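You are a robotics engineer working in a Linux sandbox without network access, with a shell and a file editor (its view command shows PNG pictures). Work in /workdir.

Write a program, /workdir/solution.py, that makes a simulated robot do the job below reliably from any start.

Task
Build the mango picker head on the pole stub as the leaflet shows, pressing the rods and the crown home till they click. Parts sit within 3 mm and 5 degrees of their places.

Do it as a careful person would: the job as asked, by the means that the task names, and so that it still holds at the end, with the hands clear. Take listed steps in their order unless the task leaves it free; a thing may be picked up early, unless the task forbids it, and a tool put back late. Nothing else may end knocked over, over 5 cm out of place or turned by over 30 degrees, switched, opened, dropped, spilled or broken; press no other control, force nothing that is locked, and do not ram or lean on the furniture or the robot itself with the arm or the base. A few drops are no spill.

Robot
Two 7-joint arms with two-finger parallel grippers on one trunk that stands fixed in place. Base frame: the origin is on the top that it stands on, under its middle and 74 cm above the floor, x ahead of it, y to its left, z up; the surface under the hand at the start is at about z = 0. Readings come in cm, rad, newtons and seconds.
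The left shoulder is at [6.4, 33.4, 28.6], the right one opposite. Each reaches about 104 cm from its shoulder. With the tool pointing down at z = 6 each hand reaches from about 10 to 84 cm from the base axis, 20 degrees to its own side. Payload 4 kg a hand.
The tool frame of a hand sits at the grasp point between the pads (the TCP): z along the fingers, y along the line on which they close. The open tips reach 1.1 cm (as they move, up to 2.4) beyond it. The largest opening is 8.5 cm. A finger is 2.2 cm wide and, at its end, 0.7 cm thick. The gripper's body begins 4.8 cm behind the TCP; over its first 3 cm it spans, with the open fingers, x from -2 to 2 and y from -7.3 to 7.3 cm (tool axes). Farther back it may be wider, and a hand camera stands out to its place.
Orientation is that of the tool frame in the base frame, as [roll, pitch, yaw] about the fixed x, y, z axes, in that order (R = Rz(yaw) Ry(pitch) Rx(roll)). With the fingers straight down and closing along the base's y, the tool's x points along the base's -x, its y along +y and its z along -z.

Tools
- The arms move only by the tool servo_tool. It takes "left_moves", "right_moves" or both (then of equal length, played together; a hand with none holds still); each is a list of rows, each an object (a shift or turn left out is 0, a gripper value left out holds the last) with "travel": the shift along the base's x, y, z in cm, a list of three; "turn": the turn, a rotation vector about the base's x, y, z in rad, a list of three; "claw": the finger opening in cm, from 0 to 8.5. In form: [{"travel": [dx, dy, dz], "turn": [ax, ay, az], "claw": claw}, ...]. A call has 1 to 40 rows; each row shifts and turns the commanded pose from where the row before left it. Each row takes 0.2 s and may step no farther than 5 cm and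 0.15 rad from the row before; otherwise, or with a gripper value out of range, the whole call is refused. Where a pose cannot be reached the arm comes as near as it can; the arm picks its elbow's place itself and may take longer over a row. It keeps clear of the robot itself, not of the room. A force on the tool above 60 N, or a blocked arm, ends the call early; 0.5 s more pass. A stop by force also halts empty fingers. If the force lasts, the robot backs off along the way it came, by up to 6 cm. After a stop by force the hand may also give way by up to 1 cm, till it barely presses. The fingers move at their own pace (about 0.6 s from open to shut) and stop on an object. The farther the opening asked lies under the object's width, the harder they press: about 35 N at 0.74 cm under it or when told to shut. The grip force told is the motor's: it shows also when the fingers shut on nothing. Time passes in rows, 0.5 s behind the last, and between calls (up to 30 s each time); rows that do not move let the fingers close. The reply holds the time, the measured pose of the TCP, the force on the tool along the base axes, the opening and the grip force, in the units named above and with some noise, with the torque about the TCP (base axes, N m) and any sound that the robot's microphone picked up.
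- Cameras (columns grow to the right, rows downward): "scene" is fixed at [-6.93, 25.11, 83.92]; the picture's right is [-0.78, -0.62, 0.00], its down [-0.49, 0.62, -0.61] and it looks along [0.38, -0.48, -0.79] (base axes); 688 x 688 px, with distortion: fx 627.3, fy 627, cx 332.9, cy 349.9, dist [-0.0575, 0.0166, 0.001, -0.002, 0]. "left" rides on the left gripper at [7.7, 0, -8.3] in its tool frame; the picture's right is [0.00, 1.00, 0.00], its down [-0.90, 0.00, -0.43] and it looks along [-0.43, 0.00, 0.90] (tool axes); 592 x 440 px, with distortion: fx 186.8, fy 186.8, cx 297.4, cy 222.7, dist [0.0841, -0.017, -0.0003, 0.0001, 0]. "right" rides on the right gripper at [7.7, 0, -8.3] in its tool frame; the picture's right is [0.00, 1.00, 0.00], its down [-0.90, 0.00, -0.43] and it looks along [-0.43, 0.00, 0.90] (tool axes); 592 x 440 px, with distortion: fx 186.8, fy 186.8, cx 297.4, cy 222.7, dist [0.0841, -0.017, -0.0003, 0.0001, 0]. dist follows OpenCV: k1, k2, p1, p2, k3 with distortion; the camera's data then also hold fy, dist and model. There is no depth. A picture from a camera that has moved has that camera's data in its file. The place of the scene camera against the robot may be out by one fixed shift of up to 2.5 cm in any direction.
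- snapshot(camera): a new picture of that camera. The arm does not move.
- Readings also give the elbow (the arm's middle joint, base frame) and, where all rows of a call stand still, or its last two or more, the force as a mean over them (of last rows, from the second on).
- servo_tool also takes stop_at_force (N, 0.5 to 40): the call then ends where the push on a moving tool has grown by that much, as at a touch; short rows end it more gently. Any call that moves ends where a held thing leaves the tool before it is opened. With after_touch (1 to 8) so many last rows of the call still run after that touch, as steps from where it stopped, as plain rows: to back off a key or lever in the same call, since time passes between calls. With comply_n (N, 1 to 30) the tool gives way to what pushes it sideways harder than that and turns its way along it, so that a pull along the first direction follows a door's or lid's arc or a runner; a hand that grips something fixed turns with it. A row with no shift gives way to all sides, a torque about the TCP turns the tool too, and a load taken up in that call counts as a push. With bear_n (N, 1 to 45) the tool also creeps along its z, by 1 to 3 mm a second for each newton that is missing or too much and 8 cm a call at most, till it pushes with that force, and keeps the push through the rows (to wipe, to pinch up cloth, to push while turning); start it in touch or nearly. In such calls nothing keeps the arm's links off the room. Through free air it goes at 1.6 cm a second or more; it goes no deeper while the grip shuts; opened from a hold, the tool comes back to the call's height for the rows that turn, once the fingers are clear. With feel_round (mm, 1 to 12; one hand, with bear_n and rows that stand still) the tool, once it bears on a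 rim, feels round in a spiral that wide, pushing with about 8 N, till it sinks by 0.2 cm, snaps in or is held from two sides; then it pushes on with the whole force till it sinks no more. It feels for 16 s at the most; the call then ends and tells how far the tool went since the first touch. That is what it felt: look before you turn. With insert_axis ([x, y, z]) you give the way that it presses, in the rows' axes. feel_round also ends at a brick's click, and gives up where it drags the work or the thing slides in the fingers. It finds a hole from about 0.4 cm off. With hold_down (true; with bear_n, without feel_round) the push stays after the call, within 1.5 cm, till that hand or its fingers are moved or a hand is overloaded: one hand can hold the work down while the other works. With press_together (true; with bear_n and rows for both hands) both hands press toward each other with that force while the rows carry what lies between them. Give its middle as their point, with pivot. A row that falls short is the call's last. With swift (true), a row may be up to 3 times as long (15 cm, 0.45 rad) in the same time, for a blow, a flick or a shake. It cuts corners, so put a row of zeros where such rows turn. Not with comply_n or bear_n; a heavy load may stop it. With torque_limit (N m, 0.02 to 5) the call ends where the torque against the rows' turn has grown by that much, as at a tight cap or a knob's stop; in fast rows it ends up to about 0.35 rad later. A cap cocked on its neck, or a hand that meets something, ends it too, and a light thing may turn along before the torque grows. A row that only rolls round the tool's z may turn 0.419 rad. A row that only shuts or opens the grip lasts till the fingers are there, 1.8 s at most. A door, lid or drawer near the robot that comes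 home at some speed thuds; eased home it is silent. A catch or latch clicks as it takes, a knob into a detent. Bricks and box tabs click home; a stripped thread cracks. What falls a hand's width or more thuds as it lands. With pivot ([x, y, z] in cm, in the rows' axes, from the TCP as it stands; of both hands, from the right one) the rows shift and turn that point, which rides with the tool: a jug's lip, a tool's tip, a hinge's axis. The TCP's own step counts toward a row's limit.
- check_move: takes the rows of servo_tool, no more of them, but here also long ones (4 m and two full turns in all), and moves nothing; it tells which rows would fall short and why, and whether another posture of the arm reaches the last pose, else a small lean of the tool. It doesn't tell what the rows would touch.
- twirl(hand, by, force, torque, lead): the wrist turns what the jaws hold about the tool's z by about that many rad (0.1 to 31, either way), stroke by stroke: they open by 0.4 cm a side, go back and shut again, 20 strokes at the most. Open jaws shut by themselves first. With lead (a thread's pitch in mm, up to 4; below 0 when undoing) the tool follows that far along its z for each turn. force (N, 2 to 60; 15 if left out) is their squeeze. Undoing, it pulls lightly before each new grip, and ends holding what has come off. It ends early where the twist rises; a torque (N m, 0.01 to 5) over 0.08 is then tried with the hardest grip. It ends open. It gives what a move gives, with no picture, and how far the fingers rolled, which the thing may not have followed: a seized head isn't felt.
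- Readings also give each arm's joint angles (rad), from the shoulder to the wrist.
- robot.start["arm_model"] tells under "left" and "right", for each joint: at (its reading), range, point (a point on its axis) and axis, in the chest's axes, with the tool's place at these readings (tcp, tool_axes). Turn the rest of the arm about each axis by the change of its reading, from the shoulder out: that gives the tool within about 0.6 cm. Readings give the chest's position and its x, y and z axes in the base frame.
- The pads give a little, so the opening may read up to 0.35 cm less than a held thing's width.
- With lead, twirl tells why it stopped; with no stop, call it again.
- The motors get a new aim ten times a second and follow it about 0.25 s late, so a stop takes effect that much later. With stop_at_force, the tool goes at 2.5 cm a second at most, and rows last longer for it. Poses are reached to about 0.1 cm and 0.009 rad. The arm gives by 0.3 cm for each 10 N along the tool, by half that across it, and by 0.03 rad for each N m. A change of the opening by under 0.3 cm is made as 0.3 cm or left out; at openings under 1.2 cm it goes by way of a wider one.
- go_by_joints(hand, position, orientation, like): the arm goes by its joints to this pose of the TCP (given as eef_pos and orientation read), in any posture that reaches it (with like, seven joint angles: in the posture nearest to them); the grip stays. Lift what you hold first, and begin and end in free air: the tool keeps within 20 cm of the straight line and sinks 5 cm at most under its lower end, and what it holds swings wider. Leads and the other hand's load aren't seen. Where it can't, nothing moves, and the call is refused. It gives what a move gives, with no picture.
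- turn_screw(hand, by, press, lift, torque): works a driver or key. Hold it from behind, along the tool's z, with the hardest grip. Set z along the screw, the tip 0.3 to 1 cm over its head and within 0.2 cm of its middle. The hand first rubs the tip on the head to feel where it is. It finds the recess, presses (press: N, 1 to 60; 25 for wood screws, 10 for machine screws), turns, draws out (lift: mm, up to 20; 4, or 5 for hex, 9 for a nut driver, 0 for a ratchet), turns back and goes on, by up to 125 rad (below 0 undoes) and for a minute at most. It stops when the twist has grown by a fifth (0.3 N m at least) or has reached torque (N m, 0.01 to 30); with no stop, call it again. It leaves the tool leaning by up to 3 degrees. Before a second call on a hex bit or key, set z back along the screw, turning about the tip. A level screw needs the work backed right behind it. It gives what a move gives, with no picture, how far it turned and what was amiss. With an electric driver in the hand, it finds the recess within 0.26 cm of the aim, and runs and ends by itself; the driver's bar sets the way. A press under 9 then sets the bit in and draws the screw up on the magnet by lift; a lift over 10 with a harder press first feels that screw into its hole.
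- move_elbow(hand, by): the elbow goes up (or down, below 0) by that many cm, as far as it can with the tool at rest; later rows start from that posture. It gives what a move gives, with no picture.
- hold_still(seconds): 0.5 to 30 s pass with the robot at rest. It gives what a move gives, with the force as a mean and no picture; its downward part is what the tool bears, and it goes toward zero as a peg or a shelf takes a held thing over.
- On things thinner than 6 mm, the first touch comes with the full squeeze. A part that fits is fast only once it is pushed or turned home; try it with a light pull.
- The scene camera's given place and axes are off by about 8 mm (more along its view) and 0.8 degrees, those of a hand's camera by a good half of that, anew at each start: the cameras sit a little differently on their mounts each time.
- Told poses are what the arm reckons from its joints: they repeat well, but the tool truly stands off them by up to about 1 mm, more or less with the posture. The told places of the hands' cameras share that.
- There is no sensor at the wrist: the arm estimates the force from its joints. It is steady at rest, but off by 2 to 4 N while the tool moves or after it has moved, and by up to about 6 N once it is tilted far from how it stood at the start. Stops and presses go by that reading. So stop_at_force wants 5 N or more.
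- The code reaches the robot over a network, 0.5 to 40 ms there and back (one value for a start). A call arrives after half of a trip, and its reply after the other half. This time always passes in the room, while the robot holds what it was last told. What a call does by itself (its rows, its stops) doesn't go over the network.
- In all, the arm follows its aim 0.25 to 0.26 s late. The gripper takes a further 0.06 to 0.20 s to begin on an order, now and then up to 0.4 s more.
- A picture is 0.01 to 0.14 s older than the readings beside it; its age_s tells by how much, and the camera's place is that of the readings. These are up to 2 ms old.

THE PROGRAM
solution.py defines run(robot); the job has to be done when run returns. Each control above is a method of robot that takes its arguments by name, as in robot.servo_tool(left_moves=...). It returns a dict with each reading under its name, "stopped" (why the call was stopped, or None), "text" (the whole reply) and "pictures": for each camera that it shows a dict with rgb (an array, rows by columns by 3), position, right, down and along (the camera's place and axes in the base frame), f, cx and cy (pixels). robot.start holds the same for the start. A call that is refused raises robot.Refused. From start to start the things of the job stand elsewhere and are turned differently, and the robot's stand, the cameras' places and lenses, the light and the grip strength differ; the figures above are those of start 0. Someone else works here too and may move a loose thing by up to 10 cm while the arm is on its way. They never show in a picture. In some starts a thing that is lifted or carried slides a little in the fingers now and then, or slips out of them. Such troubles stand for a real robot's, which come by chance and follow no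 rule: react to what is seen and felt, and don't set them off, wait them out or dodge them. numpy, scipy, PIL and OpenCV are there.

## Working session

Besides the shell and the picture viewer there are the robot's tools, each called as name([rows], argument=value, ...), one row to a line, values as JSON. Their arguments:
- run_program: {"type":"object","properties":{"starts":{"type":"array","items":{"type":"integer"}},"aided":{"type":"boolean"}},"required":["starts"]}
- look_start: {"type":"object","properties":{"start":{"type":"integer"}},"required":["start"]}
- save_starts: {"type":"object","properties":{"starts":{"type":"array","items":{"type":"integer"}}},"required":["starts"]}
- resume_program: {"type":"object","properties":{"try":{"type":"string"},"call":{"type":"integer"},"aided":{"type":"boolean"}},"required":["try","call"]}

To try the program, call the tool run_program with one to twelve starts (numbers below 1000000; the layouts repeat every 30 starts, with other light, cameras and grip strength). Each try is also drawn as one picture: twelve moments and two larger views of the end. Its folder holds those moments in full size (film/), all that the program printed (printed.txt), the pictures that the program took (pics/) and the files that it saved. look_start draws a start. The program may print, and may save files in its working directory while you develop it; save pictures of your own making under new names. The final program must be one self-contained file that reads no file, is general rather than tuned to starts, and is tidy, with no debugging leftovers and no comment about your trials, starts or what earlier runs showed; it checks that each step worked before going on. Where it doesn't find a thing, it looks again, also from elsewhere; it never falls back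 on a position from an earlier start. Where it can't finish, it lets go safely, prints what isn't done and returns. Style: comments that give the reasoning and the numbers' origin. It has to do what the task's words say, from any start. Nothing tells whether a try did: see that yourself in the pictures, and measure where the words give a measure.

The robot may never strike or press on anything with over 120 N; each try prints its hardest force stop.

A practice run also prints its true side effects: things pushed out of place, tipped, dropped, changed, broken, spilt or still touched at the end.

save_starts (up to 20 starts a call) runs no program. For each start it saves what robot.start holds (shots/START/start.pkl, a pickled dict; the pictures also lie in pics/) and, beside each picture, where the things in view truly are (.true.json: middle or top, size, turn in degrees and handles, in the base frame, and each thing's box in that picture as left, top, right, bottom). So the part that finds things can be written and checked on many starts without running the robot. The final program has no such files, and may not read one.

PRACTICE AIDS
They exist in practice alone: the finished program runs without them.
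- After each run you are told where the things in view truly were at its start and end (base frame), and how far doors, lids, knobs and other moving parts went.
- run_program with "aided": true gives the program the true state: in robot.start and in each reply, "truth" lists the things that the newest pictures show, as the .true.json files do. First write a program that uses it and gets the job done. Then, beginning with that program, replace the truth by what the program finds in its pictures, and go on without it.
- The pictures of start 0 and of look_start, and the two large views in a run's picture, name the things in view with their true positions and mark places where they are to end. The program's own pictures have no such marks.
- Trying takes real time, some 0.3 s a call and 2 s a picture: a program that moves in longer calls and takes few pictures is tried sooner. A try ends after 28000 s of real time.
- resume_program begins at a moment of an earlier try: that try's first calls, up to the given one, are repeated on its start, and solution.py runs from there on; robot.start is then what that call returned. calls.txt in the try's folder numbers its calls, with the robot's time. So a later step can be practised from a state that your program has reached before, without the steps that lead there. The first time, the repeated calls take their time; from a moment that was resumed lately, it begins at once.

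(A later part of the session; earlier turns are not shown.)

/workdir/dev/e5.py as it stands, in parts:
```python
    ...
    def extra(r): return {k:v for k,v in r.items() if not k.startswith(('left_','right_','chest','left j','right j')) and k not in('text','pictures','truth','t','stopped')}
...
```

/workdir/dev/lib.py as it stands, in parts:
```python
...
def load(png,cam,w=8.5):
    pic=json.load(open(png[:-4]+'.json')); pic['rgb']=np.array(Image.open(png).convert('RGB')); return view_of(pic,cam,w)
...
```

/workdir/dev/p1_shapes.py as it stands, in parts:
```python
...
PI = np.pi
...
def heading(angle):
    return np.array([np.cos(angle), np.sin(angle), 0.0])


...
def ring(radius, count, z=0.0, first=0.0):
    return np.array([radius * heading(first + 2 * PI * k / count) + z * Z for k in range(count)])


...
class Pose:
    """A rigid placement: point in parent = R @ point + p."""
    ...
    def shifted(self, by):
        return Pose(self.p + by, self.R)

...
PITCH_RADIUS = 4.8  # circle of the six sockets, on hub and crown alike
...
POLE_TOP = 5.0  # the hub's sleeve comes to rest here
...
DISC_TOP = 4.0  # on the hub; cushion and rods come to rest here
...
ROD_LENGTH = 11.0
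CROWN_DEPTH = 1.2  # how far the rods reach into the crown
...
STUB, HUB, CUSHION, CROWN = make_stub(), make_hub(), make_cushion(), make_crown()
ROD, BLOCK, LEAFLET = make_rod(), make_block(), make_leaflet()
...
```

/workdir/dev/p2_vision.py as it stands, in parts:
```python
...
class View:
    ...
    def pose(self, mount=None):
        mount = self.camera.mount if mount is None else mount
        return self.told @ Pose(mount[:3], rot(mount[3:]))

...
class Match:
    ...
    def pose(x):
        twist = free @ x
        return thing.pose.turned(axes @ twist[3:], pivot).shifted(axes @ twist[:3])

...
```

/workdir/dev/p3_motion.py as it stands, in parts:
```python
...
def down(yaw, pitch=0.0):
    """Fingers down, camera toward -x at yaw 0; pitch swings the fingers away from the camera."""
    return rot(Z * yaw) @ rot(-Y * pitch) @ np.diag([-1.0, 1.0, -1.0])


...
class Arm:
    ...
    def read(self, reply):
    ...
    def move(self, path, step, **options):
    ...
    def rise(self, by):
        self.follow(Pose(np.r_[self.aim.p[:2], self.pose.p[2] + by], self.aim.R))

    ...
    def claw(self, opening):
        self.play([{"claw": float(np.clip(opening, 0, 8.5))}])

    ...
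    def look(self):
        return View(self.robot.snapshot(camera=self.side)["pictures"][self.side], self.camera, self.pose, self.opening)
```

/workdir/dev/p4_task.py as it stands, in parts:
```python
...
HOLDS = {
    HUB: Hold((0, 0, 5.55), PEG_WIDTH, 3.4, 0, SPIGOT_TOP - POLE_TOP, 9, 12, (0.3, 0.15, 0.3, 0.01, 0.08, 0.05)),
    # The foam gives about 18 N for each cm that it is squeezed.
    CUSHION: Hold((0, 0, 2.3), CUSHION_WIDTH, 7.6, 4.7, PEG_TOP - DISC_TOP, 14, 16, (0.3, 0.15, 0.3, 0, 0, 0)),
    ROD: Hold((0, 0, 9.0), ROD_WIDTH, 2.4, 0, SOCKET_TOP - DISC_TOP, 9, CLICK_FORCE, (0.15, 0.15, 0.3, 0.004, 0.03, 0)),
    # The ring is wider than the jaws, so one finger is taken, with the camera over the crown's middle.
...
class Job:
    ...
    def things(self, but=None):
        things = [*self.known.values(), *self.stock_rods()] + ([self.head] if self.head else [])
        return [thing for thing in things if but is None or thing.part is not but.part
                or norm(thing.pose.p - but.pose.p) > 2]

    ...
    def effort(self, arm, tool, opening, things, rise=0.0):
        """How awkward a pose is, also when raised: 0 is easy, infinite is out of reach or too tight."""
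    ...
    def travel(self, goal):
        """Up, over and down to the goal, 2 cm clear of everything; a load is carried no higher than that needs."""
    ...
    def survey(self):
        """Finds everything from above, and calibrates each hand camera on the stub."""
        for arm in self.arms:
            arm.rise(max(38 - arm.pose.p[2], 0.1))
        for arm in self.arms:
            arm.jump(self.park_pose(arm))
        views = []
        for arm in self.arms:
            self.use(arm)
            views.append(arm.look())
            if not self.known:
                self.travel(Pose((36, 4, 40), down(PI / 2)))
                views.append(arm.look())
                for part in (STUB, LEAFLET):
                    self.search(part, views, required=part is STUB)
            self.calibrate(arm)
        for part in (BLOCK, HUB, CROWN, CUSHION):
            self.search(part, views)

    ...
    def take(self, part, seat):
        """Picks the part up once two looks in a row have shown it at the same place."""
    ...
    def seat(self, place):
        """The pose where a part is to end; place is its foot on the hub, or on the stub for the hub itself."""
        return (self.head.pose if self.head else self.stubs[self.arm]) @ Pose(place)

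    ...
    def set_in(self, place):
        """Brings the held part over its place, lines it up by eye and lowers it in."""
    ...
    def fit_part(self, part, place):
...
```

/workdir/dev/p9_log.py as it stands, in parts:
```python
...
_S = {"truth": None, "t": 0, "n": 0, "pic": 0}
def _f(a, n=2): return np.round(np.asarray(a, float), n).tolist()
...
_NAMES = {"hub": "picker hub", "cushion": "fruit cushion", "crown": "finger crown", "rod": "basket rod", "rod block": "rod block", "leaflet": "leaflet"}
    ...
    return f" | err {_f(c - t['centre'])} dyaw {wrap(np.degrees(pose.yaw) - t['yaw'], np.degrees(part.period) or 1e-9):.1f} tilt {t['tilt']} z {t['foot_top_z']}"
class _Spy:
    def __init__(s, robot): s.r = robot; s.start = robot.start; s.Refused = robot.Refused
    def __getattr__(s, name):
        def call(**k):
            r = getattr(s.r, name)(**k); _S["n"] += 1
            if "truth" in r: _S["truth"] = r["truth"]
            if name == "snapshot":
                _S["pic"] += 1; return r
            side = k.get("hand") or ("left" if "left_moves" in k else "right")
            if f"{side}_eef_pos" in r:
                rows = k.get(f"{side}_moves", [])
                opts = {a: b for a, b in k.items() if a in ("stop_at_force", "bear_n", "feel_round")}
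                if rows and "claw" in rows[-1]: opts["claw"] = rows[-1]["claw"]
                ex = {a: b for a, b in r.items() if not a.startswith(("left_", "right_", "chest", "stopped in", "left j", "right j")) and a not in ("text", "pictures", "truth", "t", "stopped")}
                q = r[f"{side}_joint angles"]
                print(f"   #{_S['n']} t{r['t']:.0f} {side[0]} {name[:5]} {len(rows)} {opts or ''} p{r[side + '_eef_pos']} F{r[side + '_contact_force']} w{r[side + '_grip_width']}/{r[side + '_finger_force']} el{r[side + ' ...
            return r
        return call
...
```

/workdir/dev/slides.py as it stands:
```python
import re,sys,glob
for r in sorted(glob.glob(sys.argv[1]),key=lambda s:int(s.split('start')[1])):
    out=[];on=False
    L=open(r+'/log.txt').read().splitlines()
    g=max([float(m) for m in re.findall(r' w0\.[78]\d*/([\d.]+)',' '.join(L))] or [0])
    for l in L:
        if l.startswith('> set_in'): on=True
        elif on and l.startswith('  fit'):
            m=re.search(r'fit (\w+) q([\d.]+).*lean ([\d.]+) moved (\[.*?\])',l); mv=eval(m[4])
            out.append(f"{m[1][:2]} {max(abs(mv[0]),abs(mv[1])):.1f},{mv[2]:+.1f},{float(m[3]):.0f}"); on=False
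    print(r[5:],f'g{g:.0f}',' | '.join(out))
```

run_program(starts=[16,17,18,19,20,21,22,23,25,26,27,28])

```text
start 16: the program ran to its end; ended at 402 s after 251 calls; force stops 0; side effects: none; picture: runs/014_start16/film.png
truly, at the start (base frame, cm): picker hub middle [21.1, 1.0, 3.0], turned -141.0 degrees; fruit cushion middle [43.8, -4.7, 1.6], turned 21.0 degrees; basket rod middle [29.6, -20.6, 6.3], turned -68.0 degrees; basket rod middle [31.5, -25.2, 6.3], turned -68.0 degrees; basket rod middle [33.4, -29.8, 6.3], turned -68.0 degrees; basket rod middle [34.7, -18.5, 6.3], turned -68.0 degrees; basket rod middle [36.6, -23.1, 6.3], turned -68.0 degrees; basket rod middle [38.5, -27.8, 6.3], turned -68.0 degrees; finger crown middle [23.1, 27.0, 3.5], turned 155.0 degrees; leaflet middle [63.5, -0.3, 13.3], turned -104.0 degrees; rod block middle [34.0, -24.2, 1.7], turned -68.0 degrees
truly, at the end (base frame, cm): picker hub middle [34.0, 0.0, 8.0], turned -150.0 degrees; fruit cushion middle [34.0, 0.0, 10.6], turned 11.0 degrees; basket rod middle [38.1, 2.4, 14.5], turned 14.0 degrees; basket rod middle [34.0, -4.8, 14.5], turned -15.0 degrees; basket rod middle [29.8, 2.3, 14.5], turned 30.0 degrees; basket rod middle [38.2, -2.4, 14.5], turned -75.0 degrees; basket rod middle [29.9, -2.5, 14.5], turned 45.0 degrees; basket rod middle [33.9, 4.8, 14.5], turned -74.0 degrees; finger crown middle [34.0, 0.0, 22.3], turned 150.0 degrees; rod block middle [34.0, -24.2, 1.7], turned -68.0 degrees; leaflet middle [63.5, -0.3, 13.3], turned -104.0 degrees
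calls 251 pics 47 cpu 15

start 17: the program ran to its end; ended at 88 s after 39 calls; force stops 0; side effects: none; picture: runs/014_start17/film.png
truly, at the start (base frame, cm): picker hub middle [26.3, 12.7, 3.0], turned -136.0 degrees; fruit cushion middle [35.6, 28.1, 1.6], turned 146.0 degrees; basket rod middle [23.4, -7.5, 6.3], turned -113.0 degrees; basket rod middle [21.5, -12.1, 6.3], turned -113.0 degrees; basket rod middle [19.5, -16.7, 6.3], turned -113.0 degrees; basket rod middle [28.5, -9.6, 6.3], turned -113.0 degrees; basket rod middle [26.5, -14.2, 6.3], turned -113.0 degrees; basket rod middle [24.6, -18.8, 6.3], turned -113.0 degrees; finger crown middle [46.3, -4.9, 3.5], turned 15.0 degrees; leaflet middle [68.9, -0.5, 13.3], turned -84.0 degrees; rod block middle [24.0, -13.1, 1.7], turned -113.0 degrees
truly, at the end (base frame, cm): picker hub middle [26.3, 12.5, 3.0], turned -139.0 degrees; fruit cushion middle [35.6, 28.1, 1.6], turned 146.0 degrees; basket rod middle [23.4, -7.5, 6.3], turned -113.0 degrees; finger crown middle [46.3, -4.9, 3.5], turned 15.0 degrees; rod block middle [24.0, -13.1, 1.7], turned -113.0 degrees; leaflet middle [68.9, -0.5, 13.3], turned -84.0 degrees
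!! TROUBLE in set_in: stopped in row 1 (left hand): the held thing left the tool; the commanded pose is now the measured one
Not done: stopped in row 1 (left hand): the held thing left the tool; the commanded pose is now the measured one
calls 39 pics 14 cpu 4

start 18: the program ran to its end; ended at 4 s after 4 calls; force stops 0; side effects: none; picture: runs/014_start18/film.png
truly, at the start (base frame, cm): picker hub middle [19.0, -0.5, 3.0], turned 118.0 degrees; fruit cushion middle [49.4, -16.5, 1.6], turned -106.0 degrees; basket rod middle [31.3, -31.6, 6.3], turned -109.0 degrees; basket rod middle [29.7, -36.4, 6.3], turned -109.0 degrees; basket rod middle [28.0, -41.1, 6.3], turned -109.0 degrees; basket rod middle [36.5, -33.5, 6.3], turned -109.0 degrees; basket rod middle [34.8, -38.2, 6.3], turned -109.0 degrees; basket rod middle [33.2, -42.9, 6.3], turned -109.0 degrees; finger crown middle [42.8, 11.6, 3.5], turned 170.0 degrees; leaflet middle [66.7, -6.1, 13.3], turned -85.0 degrees; rod block middle [32.3, -37.3, 1.7], turned -109.0 degrees
truly, at the end (base frame, cm): picker hub middle [19.0, -0.5, 3.0], turned 118.0 degrees; fruit cushion middle [49.4, -16.5, 1.6], turned -106.0 degrees; basket rod middle [31.3, -31.6, 6.3], turned -109.0 degrees; basket rod middle [29.7, -36.4, 6.3], turned -109.0 degrees; basket rod middle [28.0, -41.1, 6.3], turned -109.0 degrees; basket rod middle [36.5, -33.5, 6.3], turned -109.0 degrees; basket rod middle [34.8, -38.2, 6.3], turned -109.0 degrees; basket rod middle [33.2, -42.9, 6.3], turned -109.0 degrees; finger crown middle [42.8, 11.6, 3.5], turned 170.0 degrees; leaflet middle [66.7, -6.1, 13.3], turned -85.0 degrees; rod block middle [32.3, -37.3, 1.7], turned -109.0 degrees
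!! TROUBLE in survey: the left arm fell short of its goal
Not done: the left arm fell short of its goal
!! CRASH Traceback (most recent call last):

During handling of the above exception, another exception occurred:

Traceback (most recent call last):
AttributeError: 'NoneType' object has no attribute 'look'

calls 4 pics 0 cpu 0

start 19: the program ran to its end; ended at 399 s after 238 calls; force stops 0; side effects: none; picture: runs/014_start19/film.png
truly, at the start (base frame, cm): picker hub middle [18.5, 19.5, 3.0], turned 113.0 degrees; fruit cushion middle [47.5, 2.7, 1.6], turned -157.0 degrees; basket rod middle [23.6, -7.5, 6.3], turned -94.0 degrees; basket rod middle [23.3, -12.5, 6.3], turned -94.0 degrees; basket rod middle [23.0, -17.5, 6.3], turned -94.0 degrees; basket rod middle [29.1, -7.8, 6.3], turned -94.0 degrees; basket rod middle [28.8, -12.8, 6.3], turned -94.0 degrees; basket rod middle [28.4, -17.8, 6.3], turned -94.0 degrees; finger crown middle [33.5, 36.8, 3.5], turned 61.0 degrees; leaflet middle [64.8, -2.8, 13.3], turned -95.0 degrees; rod block middle [26.0, -12.6, 1.7], turned -94.0 degrees
truly, at the end (base frame, cm): picker hub middle [29.0, 5.0, 8.0], turned 89.0 degrees; fruit cushion middle [29.0, 5.0, 10.6], turned -173.0 degrees; basket rod middle [33.2, 7.3, 14.5], turned -149.0 degrees; basket rod middle [28.9, 0.2, 14.5], turned -31.0 degrees; basket rod middle [24.8, 7.4, 14.5], turned -151.0 degrees; basket rod middle [33.1, 2.5, 14.5], turned -44.0 degrees; basket rod middle [24.8, 2.6, 14.5], turned -46.0 degrees; basket rod middle [29.0, 9.8, 14.5], turned -90.0 degrees; finger crown middle [29.0, 5.0, 22.3], turned -30.0 degrees
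calls 238 pics 47 cpu 14

start 20: the program ran to its end; ended at 407 s after 261 calls; force stops 0; side effects: none; picture: runs/014_start20/film.png
truly, at the start (base frame, cm): picker hub middle [16.4, 7.2, 3.0], turned 82.0 degrees; fruit cushion middle [22.3, -5.6, 1.6], turned -26.0 degrees; basket rod middle [36.6, -12.9, 6.3], turned -81.0 degrees; basket rod middle [37.4, -17.8, 6.3], turned -81.0 degrees; basket rod middle [38.2, -22.7, 6.3], turned -81.0 degrees; basket rod middle [42.1, -12.0, 6.3], turned -81.0 degrees; basket rod middle [42.9, -16.9, 6.3], turned -81.0 degrees; basket rod middle [43.6, -21.9, 6.3], turned -81.0 degrees; finger crown middle [36.6, 17.4, 3.5], turned 70.0 degrees; leaflet middle [69.3, 8.6, 13.3], turned -87.0 degrees; rod block middle [40.1, -17.4, 1.7], turned -81.0 degrees
truly, at the end (base frame, cm): picker hub middle [34.0, 0.0, 8.0], turned 90.0 degrees; fruit cushion middle [34.0, 0.0, 10.6], turned -21.0 degrees; basket rod middle [38.2, 2.4, 14.5], turned -164.0 degrees; basket rod middle [34.0, -4.8, 14.5], turned -30.0 degrees; basket rod middle [29.9, 2.4, 14.5], turned 30.0 degrees; basket rod middle [38.2, -2.4, 14.5], turned -78.0 degrees; basket rod middle [29.9, -2.4, 14.5], turned 61.0 degrees; basket rod middle [34.0, 4.8, 14.5], turned -75.0 degrees; finger crown middle [34.0, 0.0, 22.3], turned 90.0 degrees; rod block middle [40.1, -17.3, 1.7], turned -81.0 degrees
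calls 261 pics 47 cpu 14

start 21: the program ran to its end; ended at 385 s after 239 calls; force stops 0; side effects: none; picture: runs/014_start21/film.png
truly, at the start (base frame, cm): picker hub middle [27.3, -1.9, 3.0], turned -40.0 degrees; fruit cushion middle [46.3, -5.5, 1.6], turned -22.0 degrees; basket rod middle [44.5, -23.1, 6.3], turned -109.0 degrees; basket rod middle [42.9, -27.8, 6.3], turned -109.0 degrees; basket rod middle [41.3, -32.5, 6.3], turned -109.0 degrees; basket rod middle [49.7, -24.9, 6.3], turned -109.0 degrees; basket rod middle [48.1, -29.6, 6.3], turned -109.0 degrees; basket rod middle [46.5, -34.3, 6.3], turned -109.0 degrees; finger crown middle [23.3, 14.3, 3.5], turned 90.0 degrees; leaflet middle [66.0, -1.6, 13.3], turned -89.0 degrees; rod block middle [45.5, -28.7, 1.7], turned -109.0 degrees
truly, at the end (base frame, cm): picker hub middle [34.0, -10.0, 8.0], turned -30.0 degrees; fruit cushion middle [34.0, -10.1, 10.6], turned -20.0 degrees; basket rod middle [38.1, -7.6, 14.5], turned 166.0 degrees; basket rod middle [34.0, -14.8, 14.5], turned -46.0 degrees; basket rod middle [29.8, -7.6, 14.5], turned 30.0 degrees; basket rod middle [38.1, -12.4, 14.5], turned -74.0 degrees; basket rod middle [29.8, -12.4, 14.5], turned -45.0 degrees; basket rod middle [34.0, -5.2, 14.5], turned -105.0 degrees; finger crown middle [34.0, -10.0, 22.3], turned 90.0 degrees; rod block middle [45.4, -28.7, 1.7], turned -110.0 degrees
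calls 239 pics 47 cpu 13

start 22: the program ran to its end; ended at 383 s after 238 calls; force stops 0; side effects: none; picture: runs/014_start22/film.png
truly, at the start (base frame, cm): picker hub middle [27.1, -2.5, 3.0], turned -31.0 degrees; fruit cushion middle [38.0, 12.2, 1.6], turned 21.0 degrees; basket rod middle [43.3, -10.9, 6.3], turned -87.0 degrees; basket rod middle [43.5, -15.9, 6.3], turned -87.0 degrees; basket rod middle [43.8, -20.8, 6.3], turned -87.0 degrees; basket rod middle [48.8, -10.6, 6.3], turned -87.0 degrees; basket rod middle [49.0, -15.6, 6.3], turned -87.0 degrees; basket rod middle [49.3, -20.6, 6.3], turned -87.0 degrees; finger crown middle [22.5, 15.0, 3.5], turned 21.0 degrees; rod block middle [46.3, -15.7, 1.7], turned -87.0 degrees; leaflet middle [65.8, 2.2, 13.3], turned -90.0 degrees
truly, at the end (base frame, cm): picker hub middle [34.0, 0.0, 8.0], turned -29.0 degrees; fruit cushion middle [33.9, 0.0, 10.6], turned 38.0 degrees; basket rod middle [38.1, 2.5, 14.5], turned 1.0 degrees; basket rod middle [34.0, -4.8, 14.5], turned -30.0 degrees; basket rod middle [29.8, 2.4, 14.5], turned 31.0 degrees; basket rod middle [38.2, -2.3, 14.5], turned -75.0 degrees; basket rod middle [29.8, -2.4, 14.5], turned 45.0 degrees; basket rod middle [33.9, 4.8, 14.5], turned -89.0 degrees; finger crown middle [34.0, 0.0, 22.3], turned 30.0 degrees; rod block middle [46.3, -15.7, 1.7], turned -87.0 degrees
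calls 238 pics 47 cpu 14

start 23: the program ran to its end; ended at 387 s after 241 calls; force stops 0; side effects: none; picture: runs/014_start23/film.png
truly, at the start (base frame, cm): picker hub middle [16.0, -1.6, 3.0], turned 143.0 degrees; fruit cushion middle [9.1, -16.4, 1.6], turned -127.0 degrees; basket rod middle [23.6, -19.3, 6.3], turned -107.0 degrees; basket rod middle [22.1, -24.1, 6.3], turned -107.0 degrees; basket rod middle [20.6, -28.9, 6.3], turned -107.0 degrees; basket rod middle [28.8, -20.9, 6.3], turned -107.0 degrees; basket rod middle [27.4, -25.7, 6.3], turned -107.0 degrees; basket rod middle [25.9, -30.5, 6.3], turned -107.0 degrees; finger crown middle [27.9, 22.5, 3.5], turned 176.0 degrees; leaflet middle [58.4, -9.4, 13.3], turned -84.0 degrees
truly, at the end (base frame, cm): picker hub middle [24.0, -5.0, 8.0], turned 150.0 degrees; fruit cushion middle [24.0, -5.0, 10.6], turned -100.0 degrees; basket rod middle [28.2, -2.6, 14.5], turned 166.0 degrees; basket rod middle [24.0, -9.8, 14.5], turned -46.0 degrees; basket rod middle [19.8, -2.6, 14.5], turned 179.0 degrees; basket rod middle [28.1, -7.4, 14.5], turned -60.0 degrees; basket rod middle [19.8, -7.4, 14.5], turned -136.0 degrees; basket rod middle [24.0, -0.2, 14.5], turned -107.0 degrees; finger crown middle [24.0, -5.0, 22.3], turned 150.0 degrees; leaflet middle [58.4, -9.4, 13.3], turned -84.0 degrees; rod block middle [24.7, -24.9, 1.7], turned -107.0 degrees
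calls 241 pics 47 cpu 14

start 25: the program ran to its end; ended at 384 s after 244 calls; force stops 0; side effects: none; picture: runs/014_start25/film.png
truly, at the start (base frame, cm): picker hub middle [13.7, -13.6, 3.0], turned 169.0 degrees; fruit cushion middle [45.9, -7.2, 1.6], turned 76.0 degrees; basket rod middle [38.0, -26.8, 6.3], turned -97.0 degrees; basket rod middle [37.4, -31.8, 6.3], turned -97.0 degrees; basket rod middle [36.7, -36.7, 6.3], turned -97.0 degrees; basket rod middle [43.5, -27.5, 6.3], turned -97.0 degrees; basket rod middle [42.8, -32.5, 6.3], turned -97.0 degrees; basket rod middle [42.2, -37.4, 6.3], turned -97.0 degrees; finger crown middle [39.9, 10.9, 3.5], turned -144.0 degrees; rod block middle [40.1, -32.1, 1.7], turned -97.0 degrees; leaflet middle [64.0, -23.8, 13.3], turned -100.0 degrees
truly, at the end (base frame, cm): picker hub middle [34.0, -15.0, 8.0], turned -150.0 degrees; fruit cushion middle [33.9, -15.0, 10.6], turned 76.0 degrees; basket rod middle [38.1, -12.6, 14.5], turned -162.0 degrees; basket rod middle [34.0, -19.8, 14.5], turned -46.0 degrees; basket rod middle [29.8, -12.6, 14.5], turned 30.0 degrees; basket rod middle [38.1, -17.4, 14.5], turned -76.0 degrees; basket rod middle [29.8, -17.4, 14.5], turned -45.0 degrees; basket rod middle [34.0, -10.2, 14.5], turned -91.0 degrees; finger crown middle [34.0, -15.0, 22.3], turned -150.0 degrees; rod block middle [40.1, -32.1, 1.7], turned -97.0 degrees; leaflet middle [64.0, -23.8, 13.3], turned -100.0 degrees
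calls 244 pics 48 cpu 13

start 26: the program ran to its end; ended at 391 s after 240 calls; force stops 0; side effects: none; picture: runs/014_start26/film.png
truly, at the start (base frame, cm): picker hub middle [14.2, 2.4, 3.0], turned -178.0 degrees; fruit cushion middle [49.8, 0.5, 1.6], turned -111.0 degrees; basket rod middle [38.1, -24.8, 6.3], turned -65.0 degrees; basket rod middle [40.2, -29.3, 6.3], turned -65.0 degrees; basket rod middle [42.3, -33.8, 6.3], turned -65.0 degrees; basket rod middle [43.1, -22.5, 6.3], turned -65.0 degrees; basket rod middle [45.2, -27.0, 6.3], turned -65.0 degrees; basket rod middle [47.3, -31.5, 6.3], turned -65.0 degrees; finger crown middle [40.2, 25.8, 3.5], turned 173.0 degrees; rod block middle [42.7, -28.2, 1.7], turned -65.0 degrees; leaflet middle [68.3, -11.1, 13.3], turned -87.0 degrees
truly, at the end (base frame, cm): picker hub middle [34.0, -10.0, 8.0], turned -150.0 degrees; fruit cushion middle [34.0, -10.0, 10.6], turned -97.0 degrees; basket rod middle [38.1, -7.6, 14.5], turned -149.0 degrees; basket rod middle [34.0, -14.8, 14.5], turned -31.0 degrees; basket rod middle [29.8, -7.6, 14.5], turned 29.0 degrees; basket rod middle [38.1, -12.4, 14.5], turned -74.0 degrees; basket rod middle [29.8, -12.4, 14.5], turned 45.0 degrees; basket rod middle [33.9, -5.2, 14.5], turned -59.0 degrees; finger crown middle [34.0, -10.0, 22.3], turned 150.0 degrees; rod block middle [42.7, -28.2, 1.7], turned -65.0 degrees; leaflet middle [68.3, -11.1, 13.3], turned -87.0 degrees
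calls 240 pics 47 cpu 15

start 27: the program ran to its end; ended at 394 s after 245 calls; force stops 0; side effects: none; picture: runs/014_start27/film.png
truly, at the start (base frame, cm): picker hub middle [28.6, 7.5, 3.0], turned 77.0 degrees; fruit cushion middle [46.7, -13.4, 1.6], turned -145.0 degrees; basket rod middle [21.7, -20.0, 6.3], turned -110.0 degrees; basket rod middle [20.0, -24.7, 6.3], turned -110.0 degrees; basket rod middle [18.3, -29.4, 6.3], turned -110.0 degrees; basket rod middle [26.9, -21.8, 6.3], turned -110.0 degrees; basket rod middle [25.2, -26.5, 6.3], turned -110.0 degrees; basket rod middle [23.5, -31.2, 6.3], turned -110.0 degrees; finger crown middle [22.5, 25.6, 3.5], turned -139.0 degrees; leaflet middle [65.7, -21.2, 13.3], turned -81.0 degrees; rod block middle [22.6, -25.6, 1.7], turned -110.0 degrees
truly, at the end (base frame, cm): picker hub middle [34.0, -10.0, 8.0], turned 90.0 degrees; fruit cushion middle [34.0, -10.0, 10.6], turned -161.0 degrees; basket rod middle [38.1, -7.6, 14.5], turned -164.0 degrees; basket rod middle [34.0, -14.8, 14.5], turned -59.0 degrees; basket rod middle [29.8, -7.6, 14.5], turned 179.0 degrees; basket rod middle [38.1, -12.4, 14.5], turned -60.0 degrees; basket rod middle [29.8, -12.4, 14.5], turned -136.0 degrees; basket rod middle [34.0, -5.2, 14.5], turned -113.0 degrees; finger crown middle [34.0, -10.0, 22.3], turned -150.0 degrees; rod block middle [22.4, -25.8, 1.7], turned -110.0 degrees; leaflet middle [65.7, -21.2, 13.3], turned -81.0 degrees
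calls 245 pics 47 cpu 13

start 28: the program ran to its end; ended at 467 s after 258 calls; force stops 0; side effects: none; picture: runs/014_start28/film.png
truly, at the start (base frame, cm): picker hub middle [16.1, -6.5, 3.0], turned 56.0 degrees; fruit cushion middle [39.8, 5.7, 1.6], turned 119.0 degrees; basket rod middle [26.6, -32.1, 6.3], turned -115.0 degrees; basket rod middle [24.5, -36.6, 6.3], turned -115.0 degrees; basket rod middle [22.4, -41.2, 6.3], turned -115.0 degrees; basket rod middle [31.6, -34.4, 6.3], turned -115.0 degrees; basket rod middle [29.5, -39.0, 6.3], turned -115.0 degrees; basket rod middle [27.4, -43.5, 6.3], turned -115.0 degrees; finger crown middle [37.0, 20.7, 3.5], turned -30.0 degrees; leaflet middle [65.0, -13.2, 13.3], turned -81.0 degrees; rod block middle [27.0, -37.8, 1.7], turned -115.0 degrees
truly, at the end (base frame, cm): picker hub middle [34.0, -15.0, 8.0], turned 90.0 degrees; fruit cushion middle [33.9, -15.1, 10.6], turned 106.0 degrees; basket rod middle [38.1, -12.6, 14.5], turned -136.0 degrees; basket rod middle [33.9, -19.8, 14.5], turned -49.0 degrees; basket rod middle [29.8, -12.6, 14.5], turned -28.0 degrees; basket rod middle [38.1, -17.4, 14.5], turned -61.0 degrees; basket rod middle [29.8, -17.4, 14.5], turned -134.0 degrees; basket rod middle [34.0, -10.2, 14.5], turned -120.0 degrees; finger crown middle [34.0, -15.0, 22.3], turned -30.0 degrees
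calls 258 pics 47 cpu 13
```

```bash
cd /workdir; tail -22 runs/014_start17/log.txt | cut -c1-260; echo; head -8 runs/014_start18/log.txt | cut -c1-260; python3 dev/slides.py 'runs/014_*'; python3 - <<'E'
import pickle
for s in (18,):
    d=pickle.load(open(f'/workdir/shots/{s}/start.pkl','rb'))
    for k,v in d.items():
        if k.startswith(('left_','right_')): print(k,v)
    print(d['arm_model']['left'])
E
grep -c "" runs/014_start28/log.txt; grep -E "^> (search|take|press_|set_in)|find|TROUBLE" runs/014_start28/log.txt | cut -c1-150
```

```text
> search cushion  #28
  find cushion in 3: [35.64, 28.1, -0.0] yaw 0.1 lean 0.0
> fit_part hub  #28
> take hub  #28
> choose hub  #28
  chose left pitch 0.0
   #29 t78 l servo 1 {'claw': 3.4} p[36.66, 1.32, 16.07] F[0.4, 0.8, -0.1] w3.43/0.1 el[34.89, 30.31, 59.0] q3 -1.15 q7 1.16  
   #30 t81 l servo 10  p[26.18, 12.67, 10.93] F[-0.3, -0.3, 0.0] w3.43/0.1 el[29.41, 35.29, 63.5] q3 -1.18 q7 0.95  
  PIC 12 #31 left w 3.43 mount [-0.3625, 0.0625, -0.4172, -0.0026, 0.0109, -0.0003] tool [26.18, 12.67, 10.93] [0.7866, -3.0386, 0.0018]
  fit hub q0.68 [26.33, 12.7, 0.0] yaw 44.0 lean 0.0 moved [0.07, 0.04, 0.0]
   #32 t81 l servo 1  p[26.29, 12.67, 10.86] F[-1.0, -0.6, -0.5] w3.43/0.1 el[29.41, 35.4, 63.51] q3 -1.17 q7 0.95  
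  PIC 13 #33 left w 3.43 mount [-0.3625, 0.0625, -0.4172, -0.0026, 0.0109, -0.0003] tool [26.29, 12.67, 10.86] [0.7866, -3.0389, 0.0036]
  fit hub q0.66 [26.31, 12.69, 0.0] yaw 44.0 lean 0.0 moved [-0.02, -0.01, 0.0]
   #34 t82 l servo 1  p[26.3, 12.68, 10.88] F[-0.8, -0.6, -0.7] w3.43/0.1 el[29.41, 35.4, 63.51] q3 -1.17 q7 0.95  
   #35 t86 l servo 14 {'stop_at_force': 8} p[26.24, 12.73, 6.97] F[-0.7, -1.4, 0.2] w3.43/0.0 el[31.7, 32.4, 61.89] q3 -1.02 q7 0.81  
   #36 t86 l servo 1 {'claw': 0.0} p[26.24, 12.72, 6.98] F[-0.7, -1.3, 0.6] w1.76/27.0 el[31.7, 32.4, 61.89] q3 -1.02 q7 0.81  
   #37 t87 l servo 2  p[26.29, 12.71, 9.07] F[-0.7, -0.2, -0.3] w1.56/2.0 el[30.3, 34.01, 62.9] q3 -1.10 q7 0.89  
> set_in  #37
   #38 t88 l servo 11  p[26.22, 12.68, 9.49] F[-1.0, 0.2, -0.4] w0.0/19.3 el[30.0, 34.29, 63.11] q3 -1.11 q7 0.91  STOP stopped in row 1 (left hand): the held thing left the tool; the commanded pose is now the measured one
!! TROUBLE in set_in: stopped in row 1 (left hand): the held thing left the tool; the commanded pose is now the measured one
Not done: stopped in row 1 (left hand): the held thing left the tool; the commanded pose is now the measured one
  PIC 14 #39 left w 0.0 mount [-0.3625, 0.0625, -0.4172, -0.0026, 0.0109, -0.0003] tool [26.22, 12.68, 9.49] [0.7871, -3.0408, 0.0093]

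> survey  #0
   #1 t1 r servo 2  p[37.52, -50.13, 38.03] F[-0.4, 1.4, -0.1] w8.53/0.1 el[10.89, -33.69, 70.39] q3 0.56 q7 -2.57  
   #2 t3 l servo 7  p[53.79, -8.05, 35.46] F[-0.1, 2.3, -0.4] w8.53/0.1 el[33.39, 10.71, 51.39] q3 -0.25 q7 2.42 {'left hand out of reach, approached as far as the arm can': 'row 6 (row 6: joint 6 at its end (1 is at the shoulder); short by 1.2 cm and 0.0 rad)
   #3 t3 l servo 2  p[53.7, -7.98, 35.77] F[-0.3, 0.7, 1.2] w8.53/0.0 el[33.3, 10.7, 51.5] q3 -0.22 q7 2.42 {'left hand out of reach, approached as far as the arm can': 'row 1 (row 1: joint 6 at its end (1 is at the shoulder); short by 1.1 cm and 0.0 rad)'} 
   #4 t4 l servo 2  p[53.7, -7.99, 35.82] F[-0.3, 1.1, 1.0] w8.53/0.1 el[33.3, 10.7, 51.5] q3 -0.22 q7 2.42 {'left hand out of reach, approached as far as the arm can': 'row 1 (row 1: joint 6 at its end (1 is at the shoulder); short by 1.0 cm and 0.0 rad)'} 
!! TROUBLE in survey: the left arm fell short of its goal
Not done: the left arm fell short of its goal
!! CRASH Traceback (most recent call last):
014_start16 g26 hu 0.1,+0.1,1 | cu 0.1,+0.0,0 | ro 0.0,+0.1,0 | ro 0.0,+0.3,0 | ro 0.0,+0.3,0 | ro 0.1,+0.1,1 | ro 0.1,+0.3,1 | ro 0.1,+0.0,1 | cr 0.0,+0.2,0
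014_start17 g0 
014_start18 g0 
014_start19 g30 hu 0.1,+0.1,0 | cu 0.1,+0.1,0 | ro 0.1,-0.0,0 | ro 0.1,+0.1,0 | ro 0.1,+0.1,0 | ro 0.3,+0.3,1 | ro 0.1,+0.1,1 | ro 0.1,-0.1,0 | cr 0.1,+0.1,0
014_start20 g25 hu 0.1,+0.2,1 | cu 0.1,+0.1,0 | ro 0.1,+0.0,1 | ro 0.0,+0.3,1 | ro 0.1,+0.2,1 | ro 0.1,+0.0,0 | ro 0.1,+0.0,0 | ro 0.1,-0.0,0 | cr 0.0,+0.2,0
014_start21 g44 hu 0.1,+0.1,0 | cu 0.1,+0.1,0 | ro 0.2,+0.1,0 | ro 0.1,+0.3,1 | ro 0.1,+0.1,0 | ro 0.1,+0.1,0 | ro 0.1,+0.3,1 | ro 0.1,-0.0,0 | cr 0.1,+0.2,1
014_start22 g37 hu 0.1,+0.0,0 | cu 0.1,-0.0,0 | ro 0.1,+0.0,0 | ro 0.1,+0.3,0 | ro 0.1,+0.3,1 | ro 0.1,-0.0,0 | ro 0.1,+0.2,1 | ro 0.1,+0.0,0 | cr 0.0,+0.1,0
014_start23 g31 hu 0.1,+0.2,1 | cu 0.2,+0.2,0 | ro 0.1,+0.1,0 | ro 0.1,+0.1,0 | ro 0.0,+0.1,0 | ro 0.1,-0.0,0 | ro 0.1,+0.1,1 | ro 0.2,+0.2,1 | cr 0.0,+0.1,0
014_start25 g22 hu 0.1,+0.2,1 | cu 0.1,+0.2,0 | ro 0.1,+0.1,0 | ro 0.2,+0.1,1 | ro 0.1,+0.3,0 | ro 0.1,+0.1,0 | ro 0.1,+0.1,0 | ro 0.1,+0.1,0 | cr 0.1,-0.0,3
014_start26 g42 hu 0.1,+0.1,1 | cu 0.1,+0.1,0 | ro 0.1,-0.0,0 | ro 0.1,+0.2,1 | ro 0.1,+0.2,1 | ro 0.1,+0.1,0 | ro 0.1,+0.2,0 | ro 0.1,+0.1,1 | cr 0.0,+0.2,1
014_start27 g36 hu 0.0,+0.2,0 | cu 0.0,+0.2,0 | ro 0.1,+0.1,0 | ro 0.1,+0.1,0 | ro 0.1,+0.0,0 | ro 0.1,+0.1,0 | ro 0.1,+0.3,1 | ro 0.2,+0.0,0 | cr 0.1,+0.0,1
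014_start28 g30 hu 0.1,+0.2,1 | cu 0.1,+0.1,0 | ro 0.1,+0.1,0 | ro 0.1,+0.0,0 | ro 0.1,+0.3,0 | ro 0.1,-0.0,0 | ro 0.1,+0.2,1 | ro 0.0,+0.0,0 | cr 0.1,+0.2,0
left_eef_pos [53.77, -8.08, 28.9]
left_orientation [3.142, 0.0, -3.14]
left_contact_force [0.0, 0.0, 0.0]
left_torque [0.0, 0.0, 0.0]
left_grip_width 8.53
left_finger_force 0.0
left_joint angles [0.634, 0.871, -0.278, 0.59, 0.213, 1.695, 2.353]
left_elbow [32.19, 14.5, 55.81]
right_eef_pos [37.59, -50.13, 35.58]
right_orientation [3.14, -0.003, 3.14]
right_contact_force [0.0, 0.0, 0.0]
right_torque [0.0, 0.0, 0.0]
right_grip_width 8.53
right_finger_force 0.2
right_joint angles [-0.016, 0.115, 0.557, 1.593, -0.061, 1.454, -2.566]
right_elbow [11.21, -33.71, 70.3]
{'at': [0.63286, 0.87144, -0.27698, 0.59044, 0.21293, 1.69541, 2.35358], 'range': [[-3.05433, 3.05433], [-2.19911, 2.19911], [-3.05433, 3.05433], [0.03491, 2.53073], [-3.05433, 3.05433], [-2.04204, 2.04204], [-3.05433, 3.05433]], 'point': [[6.0, 33.0, -12.83], [6.32, 33.43, 0.0], [19.68, 24.42, 13.55], [32.21, 14.47, 27.22], [46.35, -0.6, 29.96], [53.76, -8.06, 31.28], [53.76, -8.07, 14.53]], 'axis': [[0.0, 0.0, -1.0], [0.5915, 0.8063, 0.0], [0.6171, -0.4526, 0.6437], [0.7109, 0.6715, -0.2093], [0.7005, -0.7027, 0.1248], [0.7082, 0.706, 0.0005], [0.0008, -0.0001, -1.0]], 'slides': [False, False, False, False, False, False, False], 'tcp': [53.77, -8.07, 0.33], 'tool_axes': [[-1.0, -0.0011, -0.0008], [-0.0011, 1.0, -0.0001], [0.0008, -0.0001, -1.0]]}
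456
> search pole stub  #8
  find pole stub in 2: [33.48, -15.35, 0.0] yaw 90.1 lean 0.0
> search leaflet  #8
  find leaflet in 2: [64.45, -13.42, 0.0] yaw -80.8 lean 0.0
> search rod block  #28
  find rod block in 3: [26.86, -37.91, 0.0] yaw 64.9 lean 0.0
> search hub  #28
  find hub in 3: [15.94, -6.6, 0.0] yaw 55.5 lean 0.0
> search crown  #28
  find crown in 3: [36.94, 20.66, 0.0] yaw 29.5 lean 0.0
> search cushion  #28
  find cushion in 3: [39.77, 5.55, 0.0] yaw 0.0 lean 0.0
> take hub  #28
> set_in  #37
> take cushion  #49
> set_in  #58
> take rod  #78
> set_in  #90
> take rod  #103
> set_in  #112
> take rod  #125
> set_in  #134
> take rod  #145
> set_in  #158
> take rod  #174
> set_in  #186
> take rod  #198
> set_in  #210
> take crown  #225
> set_in  #234
> press_crown  #245
```

```bash
cd /workdir; cp dev/p4_task.py dev/p4_v1.py; cp dev/p3_motion.py dev/p3_v1.py; cp dev/p2_vision.py dev/p2_v1.py
python3 - <<'E'
s=open('dev/p4_task.py').read()
s=s.replace("arm.rise(max(38 - arm.pose.p[2], 0.1))","arm.move([arm.aim.shifted(Z * max(38 - arm.pose.p[2], 0))], 1.5)")
open('dev/p4_task.py','w').write(s)
s=open('dev/p9_log.py').read()
s=s.replace('''        def call(**k):
            r = getattr(s.r, name)(**k); _S["n"] += 1
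''','''        def call(**k):
            dropped = name == "servo_tool" and _inject(k)
            r = getattr(s.r, name)(**k); _S["n"] += 1
            if dropped: r["stopped"] = "INJECTED: the held thing left the tool"
''')
s=s.replace('''class _Spy:''','''_DROP = {}   # part name -> (chance, most)
_S.update(job=None, held=None, left=None, drops={})
def _inject(k):
    job = _S["job"]
    if not job or not job.held: _S["held"] = None; return False
    if job.held is not _S["held"]:
        _S["held"] = job.held; name = job.held.part.name
        chance, most, rows = _DROP.get(name, (0, 0, 2))
        _S["left"] = int(_S["rng"].integers(2, rows)) if _S["rng"].random() < chance and _S["drops"].get(name, 0) < most else None
    key = job.arm.side + "_moves"; rows = k[key]
    if _S["left"] is None or "claw" in rows[0]: return False
    if len(k) > 1: _S["left"] = 0
    if _S["left"] >= len(rows): _S["left"] -= len(rows); return False
    n = min(_S["left"], 28); _S["left"] = None; name = job.held.part.name; _S["drops"][name] = _S["drops"].get(name, 0) + 1
    hold = HOLDS[job.held.part]; wide = max(job.arm.opening, hold.width) + 0.7
    k.pop("stop_at_force", None)
    k[key] = rows[:n] + [dict(r, claw=wide) for r in (rows + [{}] * 3)[n:n + 3]] + [{}] * 3 + [{"claw": hold.shut}]
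    print(f"!! INJECT drop of {name} at row {n}/{len(rows)} #{_S['n']}")
    return True
_init = Job.__init__
def _new_init(self, robot):
    _init(self, robot); _S["job"] = self
    _S["rng"] = np.random.default_rng(int(robot.start["pictures"]["scene"]["rgb"].sum()))
Job.__init__ = _new_init
def _tell(name):
    for t in _S["truth"] or []:
        if t["name"] == _NAMES.get(name) and (name != "rod" or abs(t["centre"][2] - 6.3) > 0.15): print("  TRUTH", name, t["centre"], "yaw", t["yaw"], "tilt", t["tilt"], t["foot_top_z"])
class _Spy:''')
open('dev/p9_log.py','w').write(s)
E
cat > dev/mk.sh <<'E'
#!/bin/bash
# mk.sh [final | extra.py]
cd /workdir/dev
if [ "$1" = final ]; then cat p1_shapes.py p2_vision.py p3_motion.py p4_task.py > ../solution.py
else cat p1_shapes.py p2_vision.py p3_motion.py p4_task.py p9_log.py $1 > ../solution.py; fi
python3 -c "exec(open('/workdir/solution.py').read())" && wc -l ../solution.py
E
cat > dev/x_drop.py <<'E'

def _drop(self, part, place):
    _DROP.clear(); _DROP[part.name] = (1, 99, 26)
    try:
        self.take(part, self.seat(place)); self.set_in(place)
    except Trouble as e:
        pass
    _DROP.clear()
    arm = self.arm; spot = (arm.pose @ self.held.pose).p * (1, 1, 0) if self.held else arm.pose.p * (1, 1, 0); self.held = None
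    print("  DROPPED at", _f(arm.pose.p))
    arm.claw(8.5); arm.rise(max(27 - arm.pose.p[2], 3))
    x, y, _ = spot - arm.shoulder
    for roll in (-1.8, 0, 1.8):
        yaw = np.arctan2(y, x) + PI + roll
        tool = Pose(spot + 3 * heading(yaw) + 27 * Z, down(yaw))
        if self.effort(arm, tool, 8.5, self.things()) < np.inf:
            self.travel(tool); arm.look()
    _tell(part.name)
def _build(self):
    self.survey()
    self.fit_part(HUB, Z * POLE_TOP)
    _drop(self, CUSHION, Z * DISC_TOP)
    for socket in ring(PITCH_RADIUS, 6, DISC_TOP):
        _drop(self, ROD, socket)
    _drop(self, CROWN, Z * (DISC_TOP + ROD_LENGTH - CROWN_DEPTH))
Job.build = _build
E
dev/mk.sh x_drop.py
```

```text
1344 ../solution.py
```

run_program(starts=[18,29,4,7], aided=true)

```text
start 18: the program ran to its end; ended at 390 s after 204 calls; force stops 0; side effects: none; picture: runs/015_start18/film.png
truly, at the start (base frame, cm): picker hub middle [19.0, -0.5, 3.0], turned 118.0 degrees; fruit cushion middle [49.4, -16.5, 1.6], turned -106.0 degrees; basket rod middle [31.3, -31.6, 6.3], turned -109.0 degrees; basket rod middle [29.7, -36.4, 6.3], turned -109.0 degrees; basket rod middle [28.0, -41.1, 6.3], turned -109.0 degrees; basket rod middle [36.5, -33.5, 6.3], turned -109.0 degrees; basket rod middle [34.8, -38.2, 6.3], turned -109.0 degrees; basket rod middle [33.2, -42.9, 6.3], turned -109.0 degrees; finger crown middle [42.8, 11.6, 3.5], turned 170.0 degrees; leaflet middle [66.7, -6.1, 13.3], turned -85.0 degrees; rod block middle [32.3, -37.3, 1.7], turned -109.0 degrees
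truly, at the end (base frame, cm): picker hub middle [34.0, -15.0, 8.0], turned 90.0 degrees; fruit cushion middle [33.8, -14.9, 11.6], turned -108.0 degrees; basket rod middle [31.1, -31.3, 6.3], turned -99.0 degrees; basket rod middle [34.0, -19.8, 14.6], turned -102.0 degrees; basket rod middle [33.9, -26.8, 2.6], turned 96.0 degrees; basket rod middle [38.2, -17.4, 14.6], turned -100.0 degrees; basket rod middle [26.6, -20.5, 0.4], turned -107.0 degrees; basket rod middle [33.4, -43.2, 6.3], turned -109.0 degrees; finger crown middle [41.5, 1.4, 3.5], turned 161.0 degrees; leaflet middle [66.7, -6.1, 13.3], turned -85.0 degrees; rod block middle [32.2, -37.3, 1.7], turned -109.0 degrees
!! INJECT drop of cushion at row 0/23 #60
!! TROUBLE in set_in: INJECTED: the held thing left the tool
!! INJECT drop of rod at row 0/22 #81
!! TROUBLE in set_in: INJECTED: the held thing left the tool
!! INJECT drop of rod at row 7/22 #99
!! TROUBLE in set_in: INJECTED: the held thing left the tool
!! INJECT drop of rod at row 10/15 #117
!! TROUBLE in set_in: INJECTED: the held thing left the tool
!! INJECT drop of rod at row 0/17 #138
!! TROUBLE in set_in: INJECTED: the held thing left the tool
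!! INJECT drop of rod at row 0/17 #159
!! TROUBLE in set_in: INJECTED: the held thing left the tool
!! INJECT drop of rod at row 0/13 #177
!! TROUBLE in set_in: INJECTED: the held thing left the tool
!! INJECT drop of crown at row 6/21 #195
!! TROUBLE in set_in: INJECTED: the held thing left the tool
calls 204 pics 58 cpu 15

start 29: the program ran to its end; ended at 203 s after 88 calls; force stops 0; side effects: none; picture: runs/015_start29/film.png
truly, at the start (base frame, cm): picker hub middle [18.1, 18.1, 3.0], turned 169.0 degrees; fruit cushion middle [43.1, -12.9, 1.6], turned 135.0 degrees; basket rod middle [21.6, -22.4, 6.3], turned -103.0 degrees; basket rod middle [20.5, -27.3, 6.3], turned -103.0 degrees; basket rod middle [19.3, -32.2, 6.3], turned -103.0 degrees; basket rod middle [26.9, -23.6, 6.3], turned -103.0 degrees; basket rod middle [25.8, -28.5, 6.3], turned -103.0 degrees; basket rod middle [24.7, -33.4, 6.3], turned -103.0 degrees; finger crown middle [35.7, 28.1, 3.5], turned 165.0 degrees; leaflet middle [64.0, -16.1, 13.3], turned -95.0 degrees; rod block middle [23.1, -27.9, 1.7], turned -103.0 degrees
truly, at the end (base frame, cm): picker hub middle [29.0, -5.0, 8.0], turned 150.0 degrees; fruit cushion middle [39.5, -10.3, 1.6], turned 143.0 degrees; basket rod middle [21.6, -22.4, 6.3], turned -103.0 degrees; basket rod middle [20.5, -27.3, 6.3], turned -103.0 degrees; basket rod middle [19.3, -32.2, 6.3], turned -103.0 degrees; basket rod middle [26.9, -23.6, 6.3], turned -103.0 degrees; basket rod middle [25.8, -28.5, 6.3], turned -103.0 degrees; basket rod middle [24.8, -33.8, 6.3], turned -114.0 degrees; finger crown middle [35.7, 28.1, 3.5], turned 165.0 degrees; rod block middle [23.1, -27.9, 1.7], turned -103.0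 degrees
!! INJECT drop of cushion at row 6/15 #61
!! TROUBLE in set_in: INJECTED: the held thing left the tool
!! INJECT drop of rod at row 15/20 #82
!! TROUBLE in set_in: INJECTED: the held thing left the tool
Not done: the left arm fell short of its goal
calls 88 pics 23 cpu 9

start 4: the program ran to its end; ended at 405 s after 198 calls; force stops 0; side effects: none; picture: runs/015_start4/film.png
truly, at the start (base frame, cm): picker hub middle [23.6, 18.0, 3.0], turned 176.0 degrees; fruit cushion middle [46.8, 10.5, 1.6], turned 0.0 degrees; basket rod middle [26.5, -5.7, 6.3], turned -117.0 degrees; basket rod middle [24.2, -10.1, 6.3], turned -117.0 degrees; basket rod middle [21.9, -14.6, 6.3], turned -117.0 degrees; basket rod middle [31.4, -8.2, 6.3], turned -117.0 degrees; basket rod middle [29.1, -12.6, 6.3], turned -117.0 degrees; basket rod middle [26.8, -17.1, 6.3], turned -117.0 degrees; finger crown middle [46.6, 32.9, 3.5], turned -153.0 degrees; leaflet middle [64.2, 2.6, 13.3], turned -91.0 degrees; rod block middle [26.7, -11.4, 1.7], turned -117.0 degrees
truly, at the end (base frame, cm): picker hub middle [34.0, 5.0, 8.0], turned 150.0 degrees; fruit cushion middle [34.0, 4.9, 10.6], turned 15.0 degrees; basket rod middle [26.1, -5.9, 6.3], turned -116.0 degrees; basket rod middle [34.0, 0.2, 14.6], turned -109.0 degrees; basket rod middle [33.2, -0.6, 0.9], turned 10.0 degrees; basket rod middle [38.2, 2.6, 14.6], turned -106.0 degrees; basket rod middle [4.5, -2.6, 0.4], turned -15.0 degrees; basket rod middle [33.2, 17.6, 0.4], turned -95.0 degrees; finger crown middle [46.6, 32.9, 3.5], turned -153.0 degrees; rod block middle [26.6, -11.4, 1.7], turned -117.0 degrees; leaflet middle [64.2, 2.6, 13.3], turned -91.0 degrees
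!! INJECT drop of cushion at row 0/1 #64
!! TROUBLE in set_in: INJECTED: the held thing left the tool
!! INJECT drop of rod at row 0/1 #87
!! TROUBLE in set_in: INJECTED: the held thing left the tool
!! INJECT drop of rod at row 9/16 #105
!! TROUBLE in set_in: INJECTED: the held thing left the tool
!! INJECT drop of rod at row 11/13 #123
!! TROUBLE in set_in: INJECTED: the held thing left the tool
!! INJECT drop of rod at row 0/17 #144
!! TROUBLE in set_in: INJECTED: the held thing left the tool
!! INJECT drop of rod at row 0/17 #166
!! TROUBLE in set_in: INJECTED: the held thing left the tool
!! TROUBLE in take: stopped in row 9 (left hand): the arm was blocked (hand on something outside); the commanded pose is now the measured on
!! TROUBLE in take: stopped in row 10 (left hand): the arm was blocked (hand on something outside); the commanded pose is now the measured o
calls 198 pics 54 cpu 15

start 7: the program ran to its end; ended at 352 s after 184 calls; force stops 0; side effects: none; picture: runs/015_start7/film.png
truly, at the start (base frame, cm): picker hub middle [17.7, -2.7, 3.0], turned 154.0 degrees; fruit cushion middle [42.3, 1.0, 1.6], turned -96.0 degrees; basket rod middle [38.4, -7.6, 6.3], turned -103.0 degrees; basket rod middle [37.3, -12.5, 6.3], turned -103.0 degrees; basket rod middle [36.2, -17.3, 6.3], turned -103.0 degrees; basket rod middle [43.8, -8.8, 6.3], turned -103.0 degrees; basket rod middle [42.7, -13.7, 6.3], turned -103.0 degrees; basket rod middle [41.6, -18.6, 6.3], turned -103.0 degrees; finger crown middle [30.1, 20.6, 3.5], turned 72.0 degrees; leaflet middle [66.7, 0.5, 13.3], turned -89.0 degrees; rod block middle [40.0, -13.1, 1.7], turned -103.0 degrees
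truly, at the end (base frame, cm): picker hub middle [34.0, 5.0, 8.0], turned 150.0 degrees; fruit cushion middle [42.3, 1.0, 1.6], turned -96.0 degrees; basket rod middle [38.3, 13.5, 0.4], turned -162.0 degrees; basket rod middle [34.0, 0.2, 14.5], turned -109.0 degrees; basket rod middle [36.4, -17.8, 6.3], turned -92.0 degrees; basket rod middle [34.3, 1.5, 1.0], turned 141.0 degrees; basket rod middle [29.8, 2.9, 14.6], turned -116.0 degrees; basket rod middle [42.9, -3.7, 0.4], turned 90.0 degrees; finger crown middle [30.1, 20.6, 3.5], turned 72.0 degrees; rod block middle [40.0, -13.1, 1.7], turned -103.0 degrees; leaflet middle [66.7, 0.5, 13.3], turned -89.0 degrees
!! TROUBLE in choose: the cushion cannot be reached
!! INJECT drop of rod at row 11/18 #66
!! TROUBLE in set_in: INJECTED: the held thing left the tool
!! INJECT drop of rod at row 2/16 #84
!! TROUBLE in set_in: INJECTED: the held thing left the tool
!! TROUBLE in set_in: the rod is not in the fingers as it was taken
!! INJECT drop of rod at row 0/17 #124
!! TROUBLE in set_in: INJECTED: the held thing left the tool
!! INJECT drop of rod at row 4/10 #143
!! TROUBLE in set_in: INJECTED: the held thing left the tool
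!! INJECT drop of rod at row 8/11 #161
!! TROUBLE in set_in: INJECTED: the held thing left the tool
!! TROUBLE in take: stopped in row 19 (right hand): the arm was blocked (hand on something outside); the commanded pose is now the measured 
calls 184 pics 53 cpu 15
```

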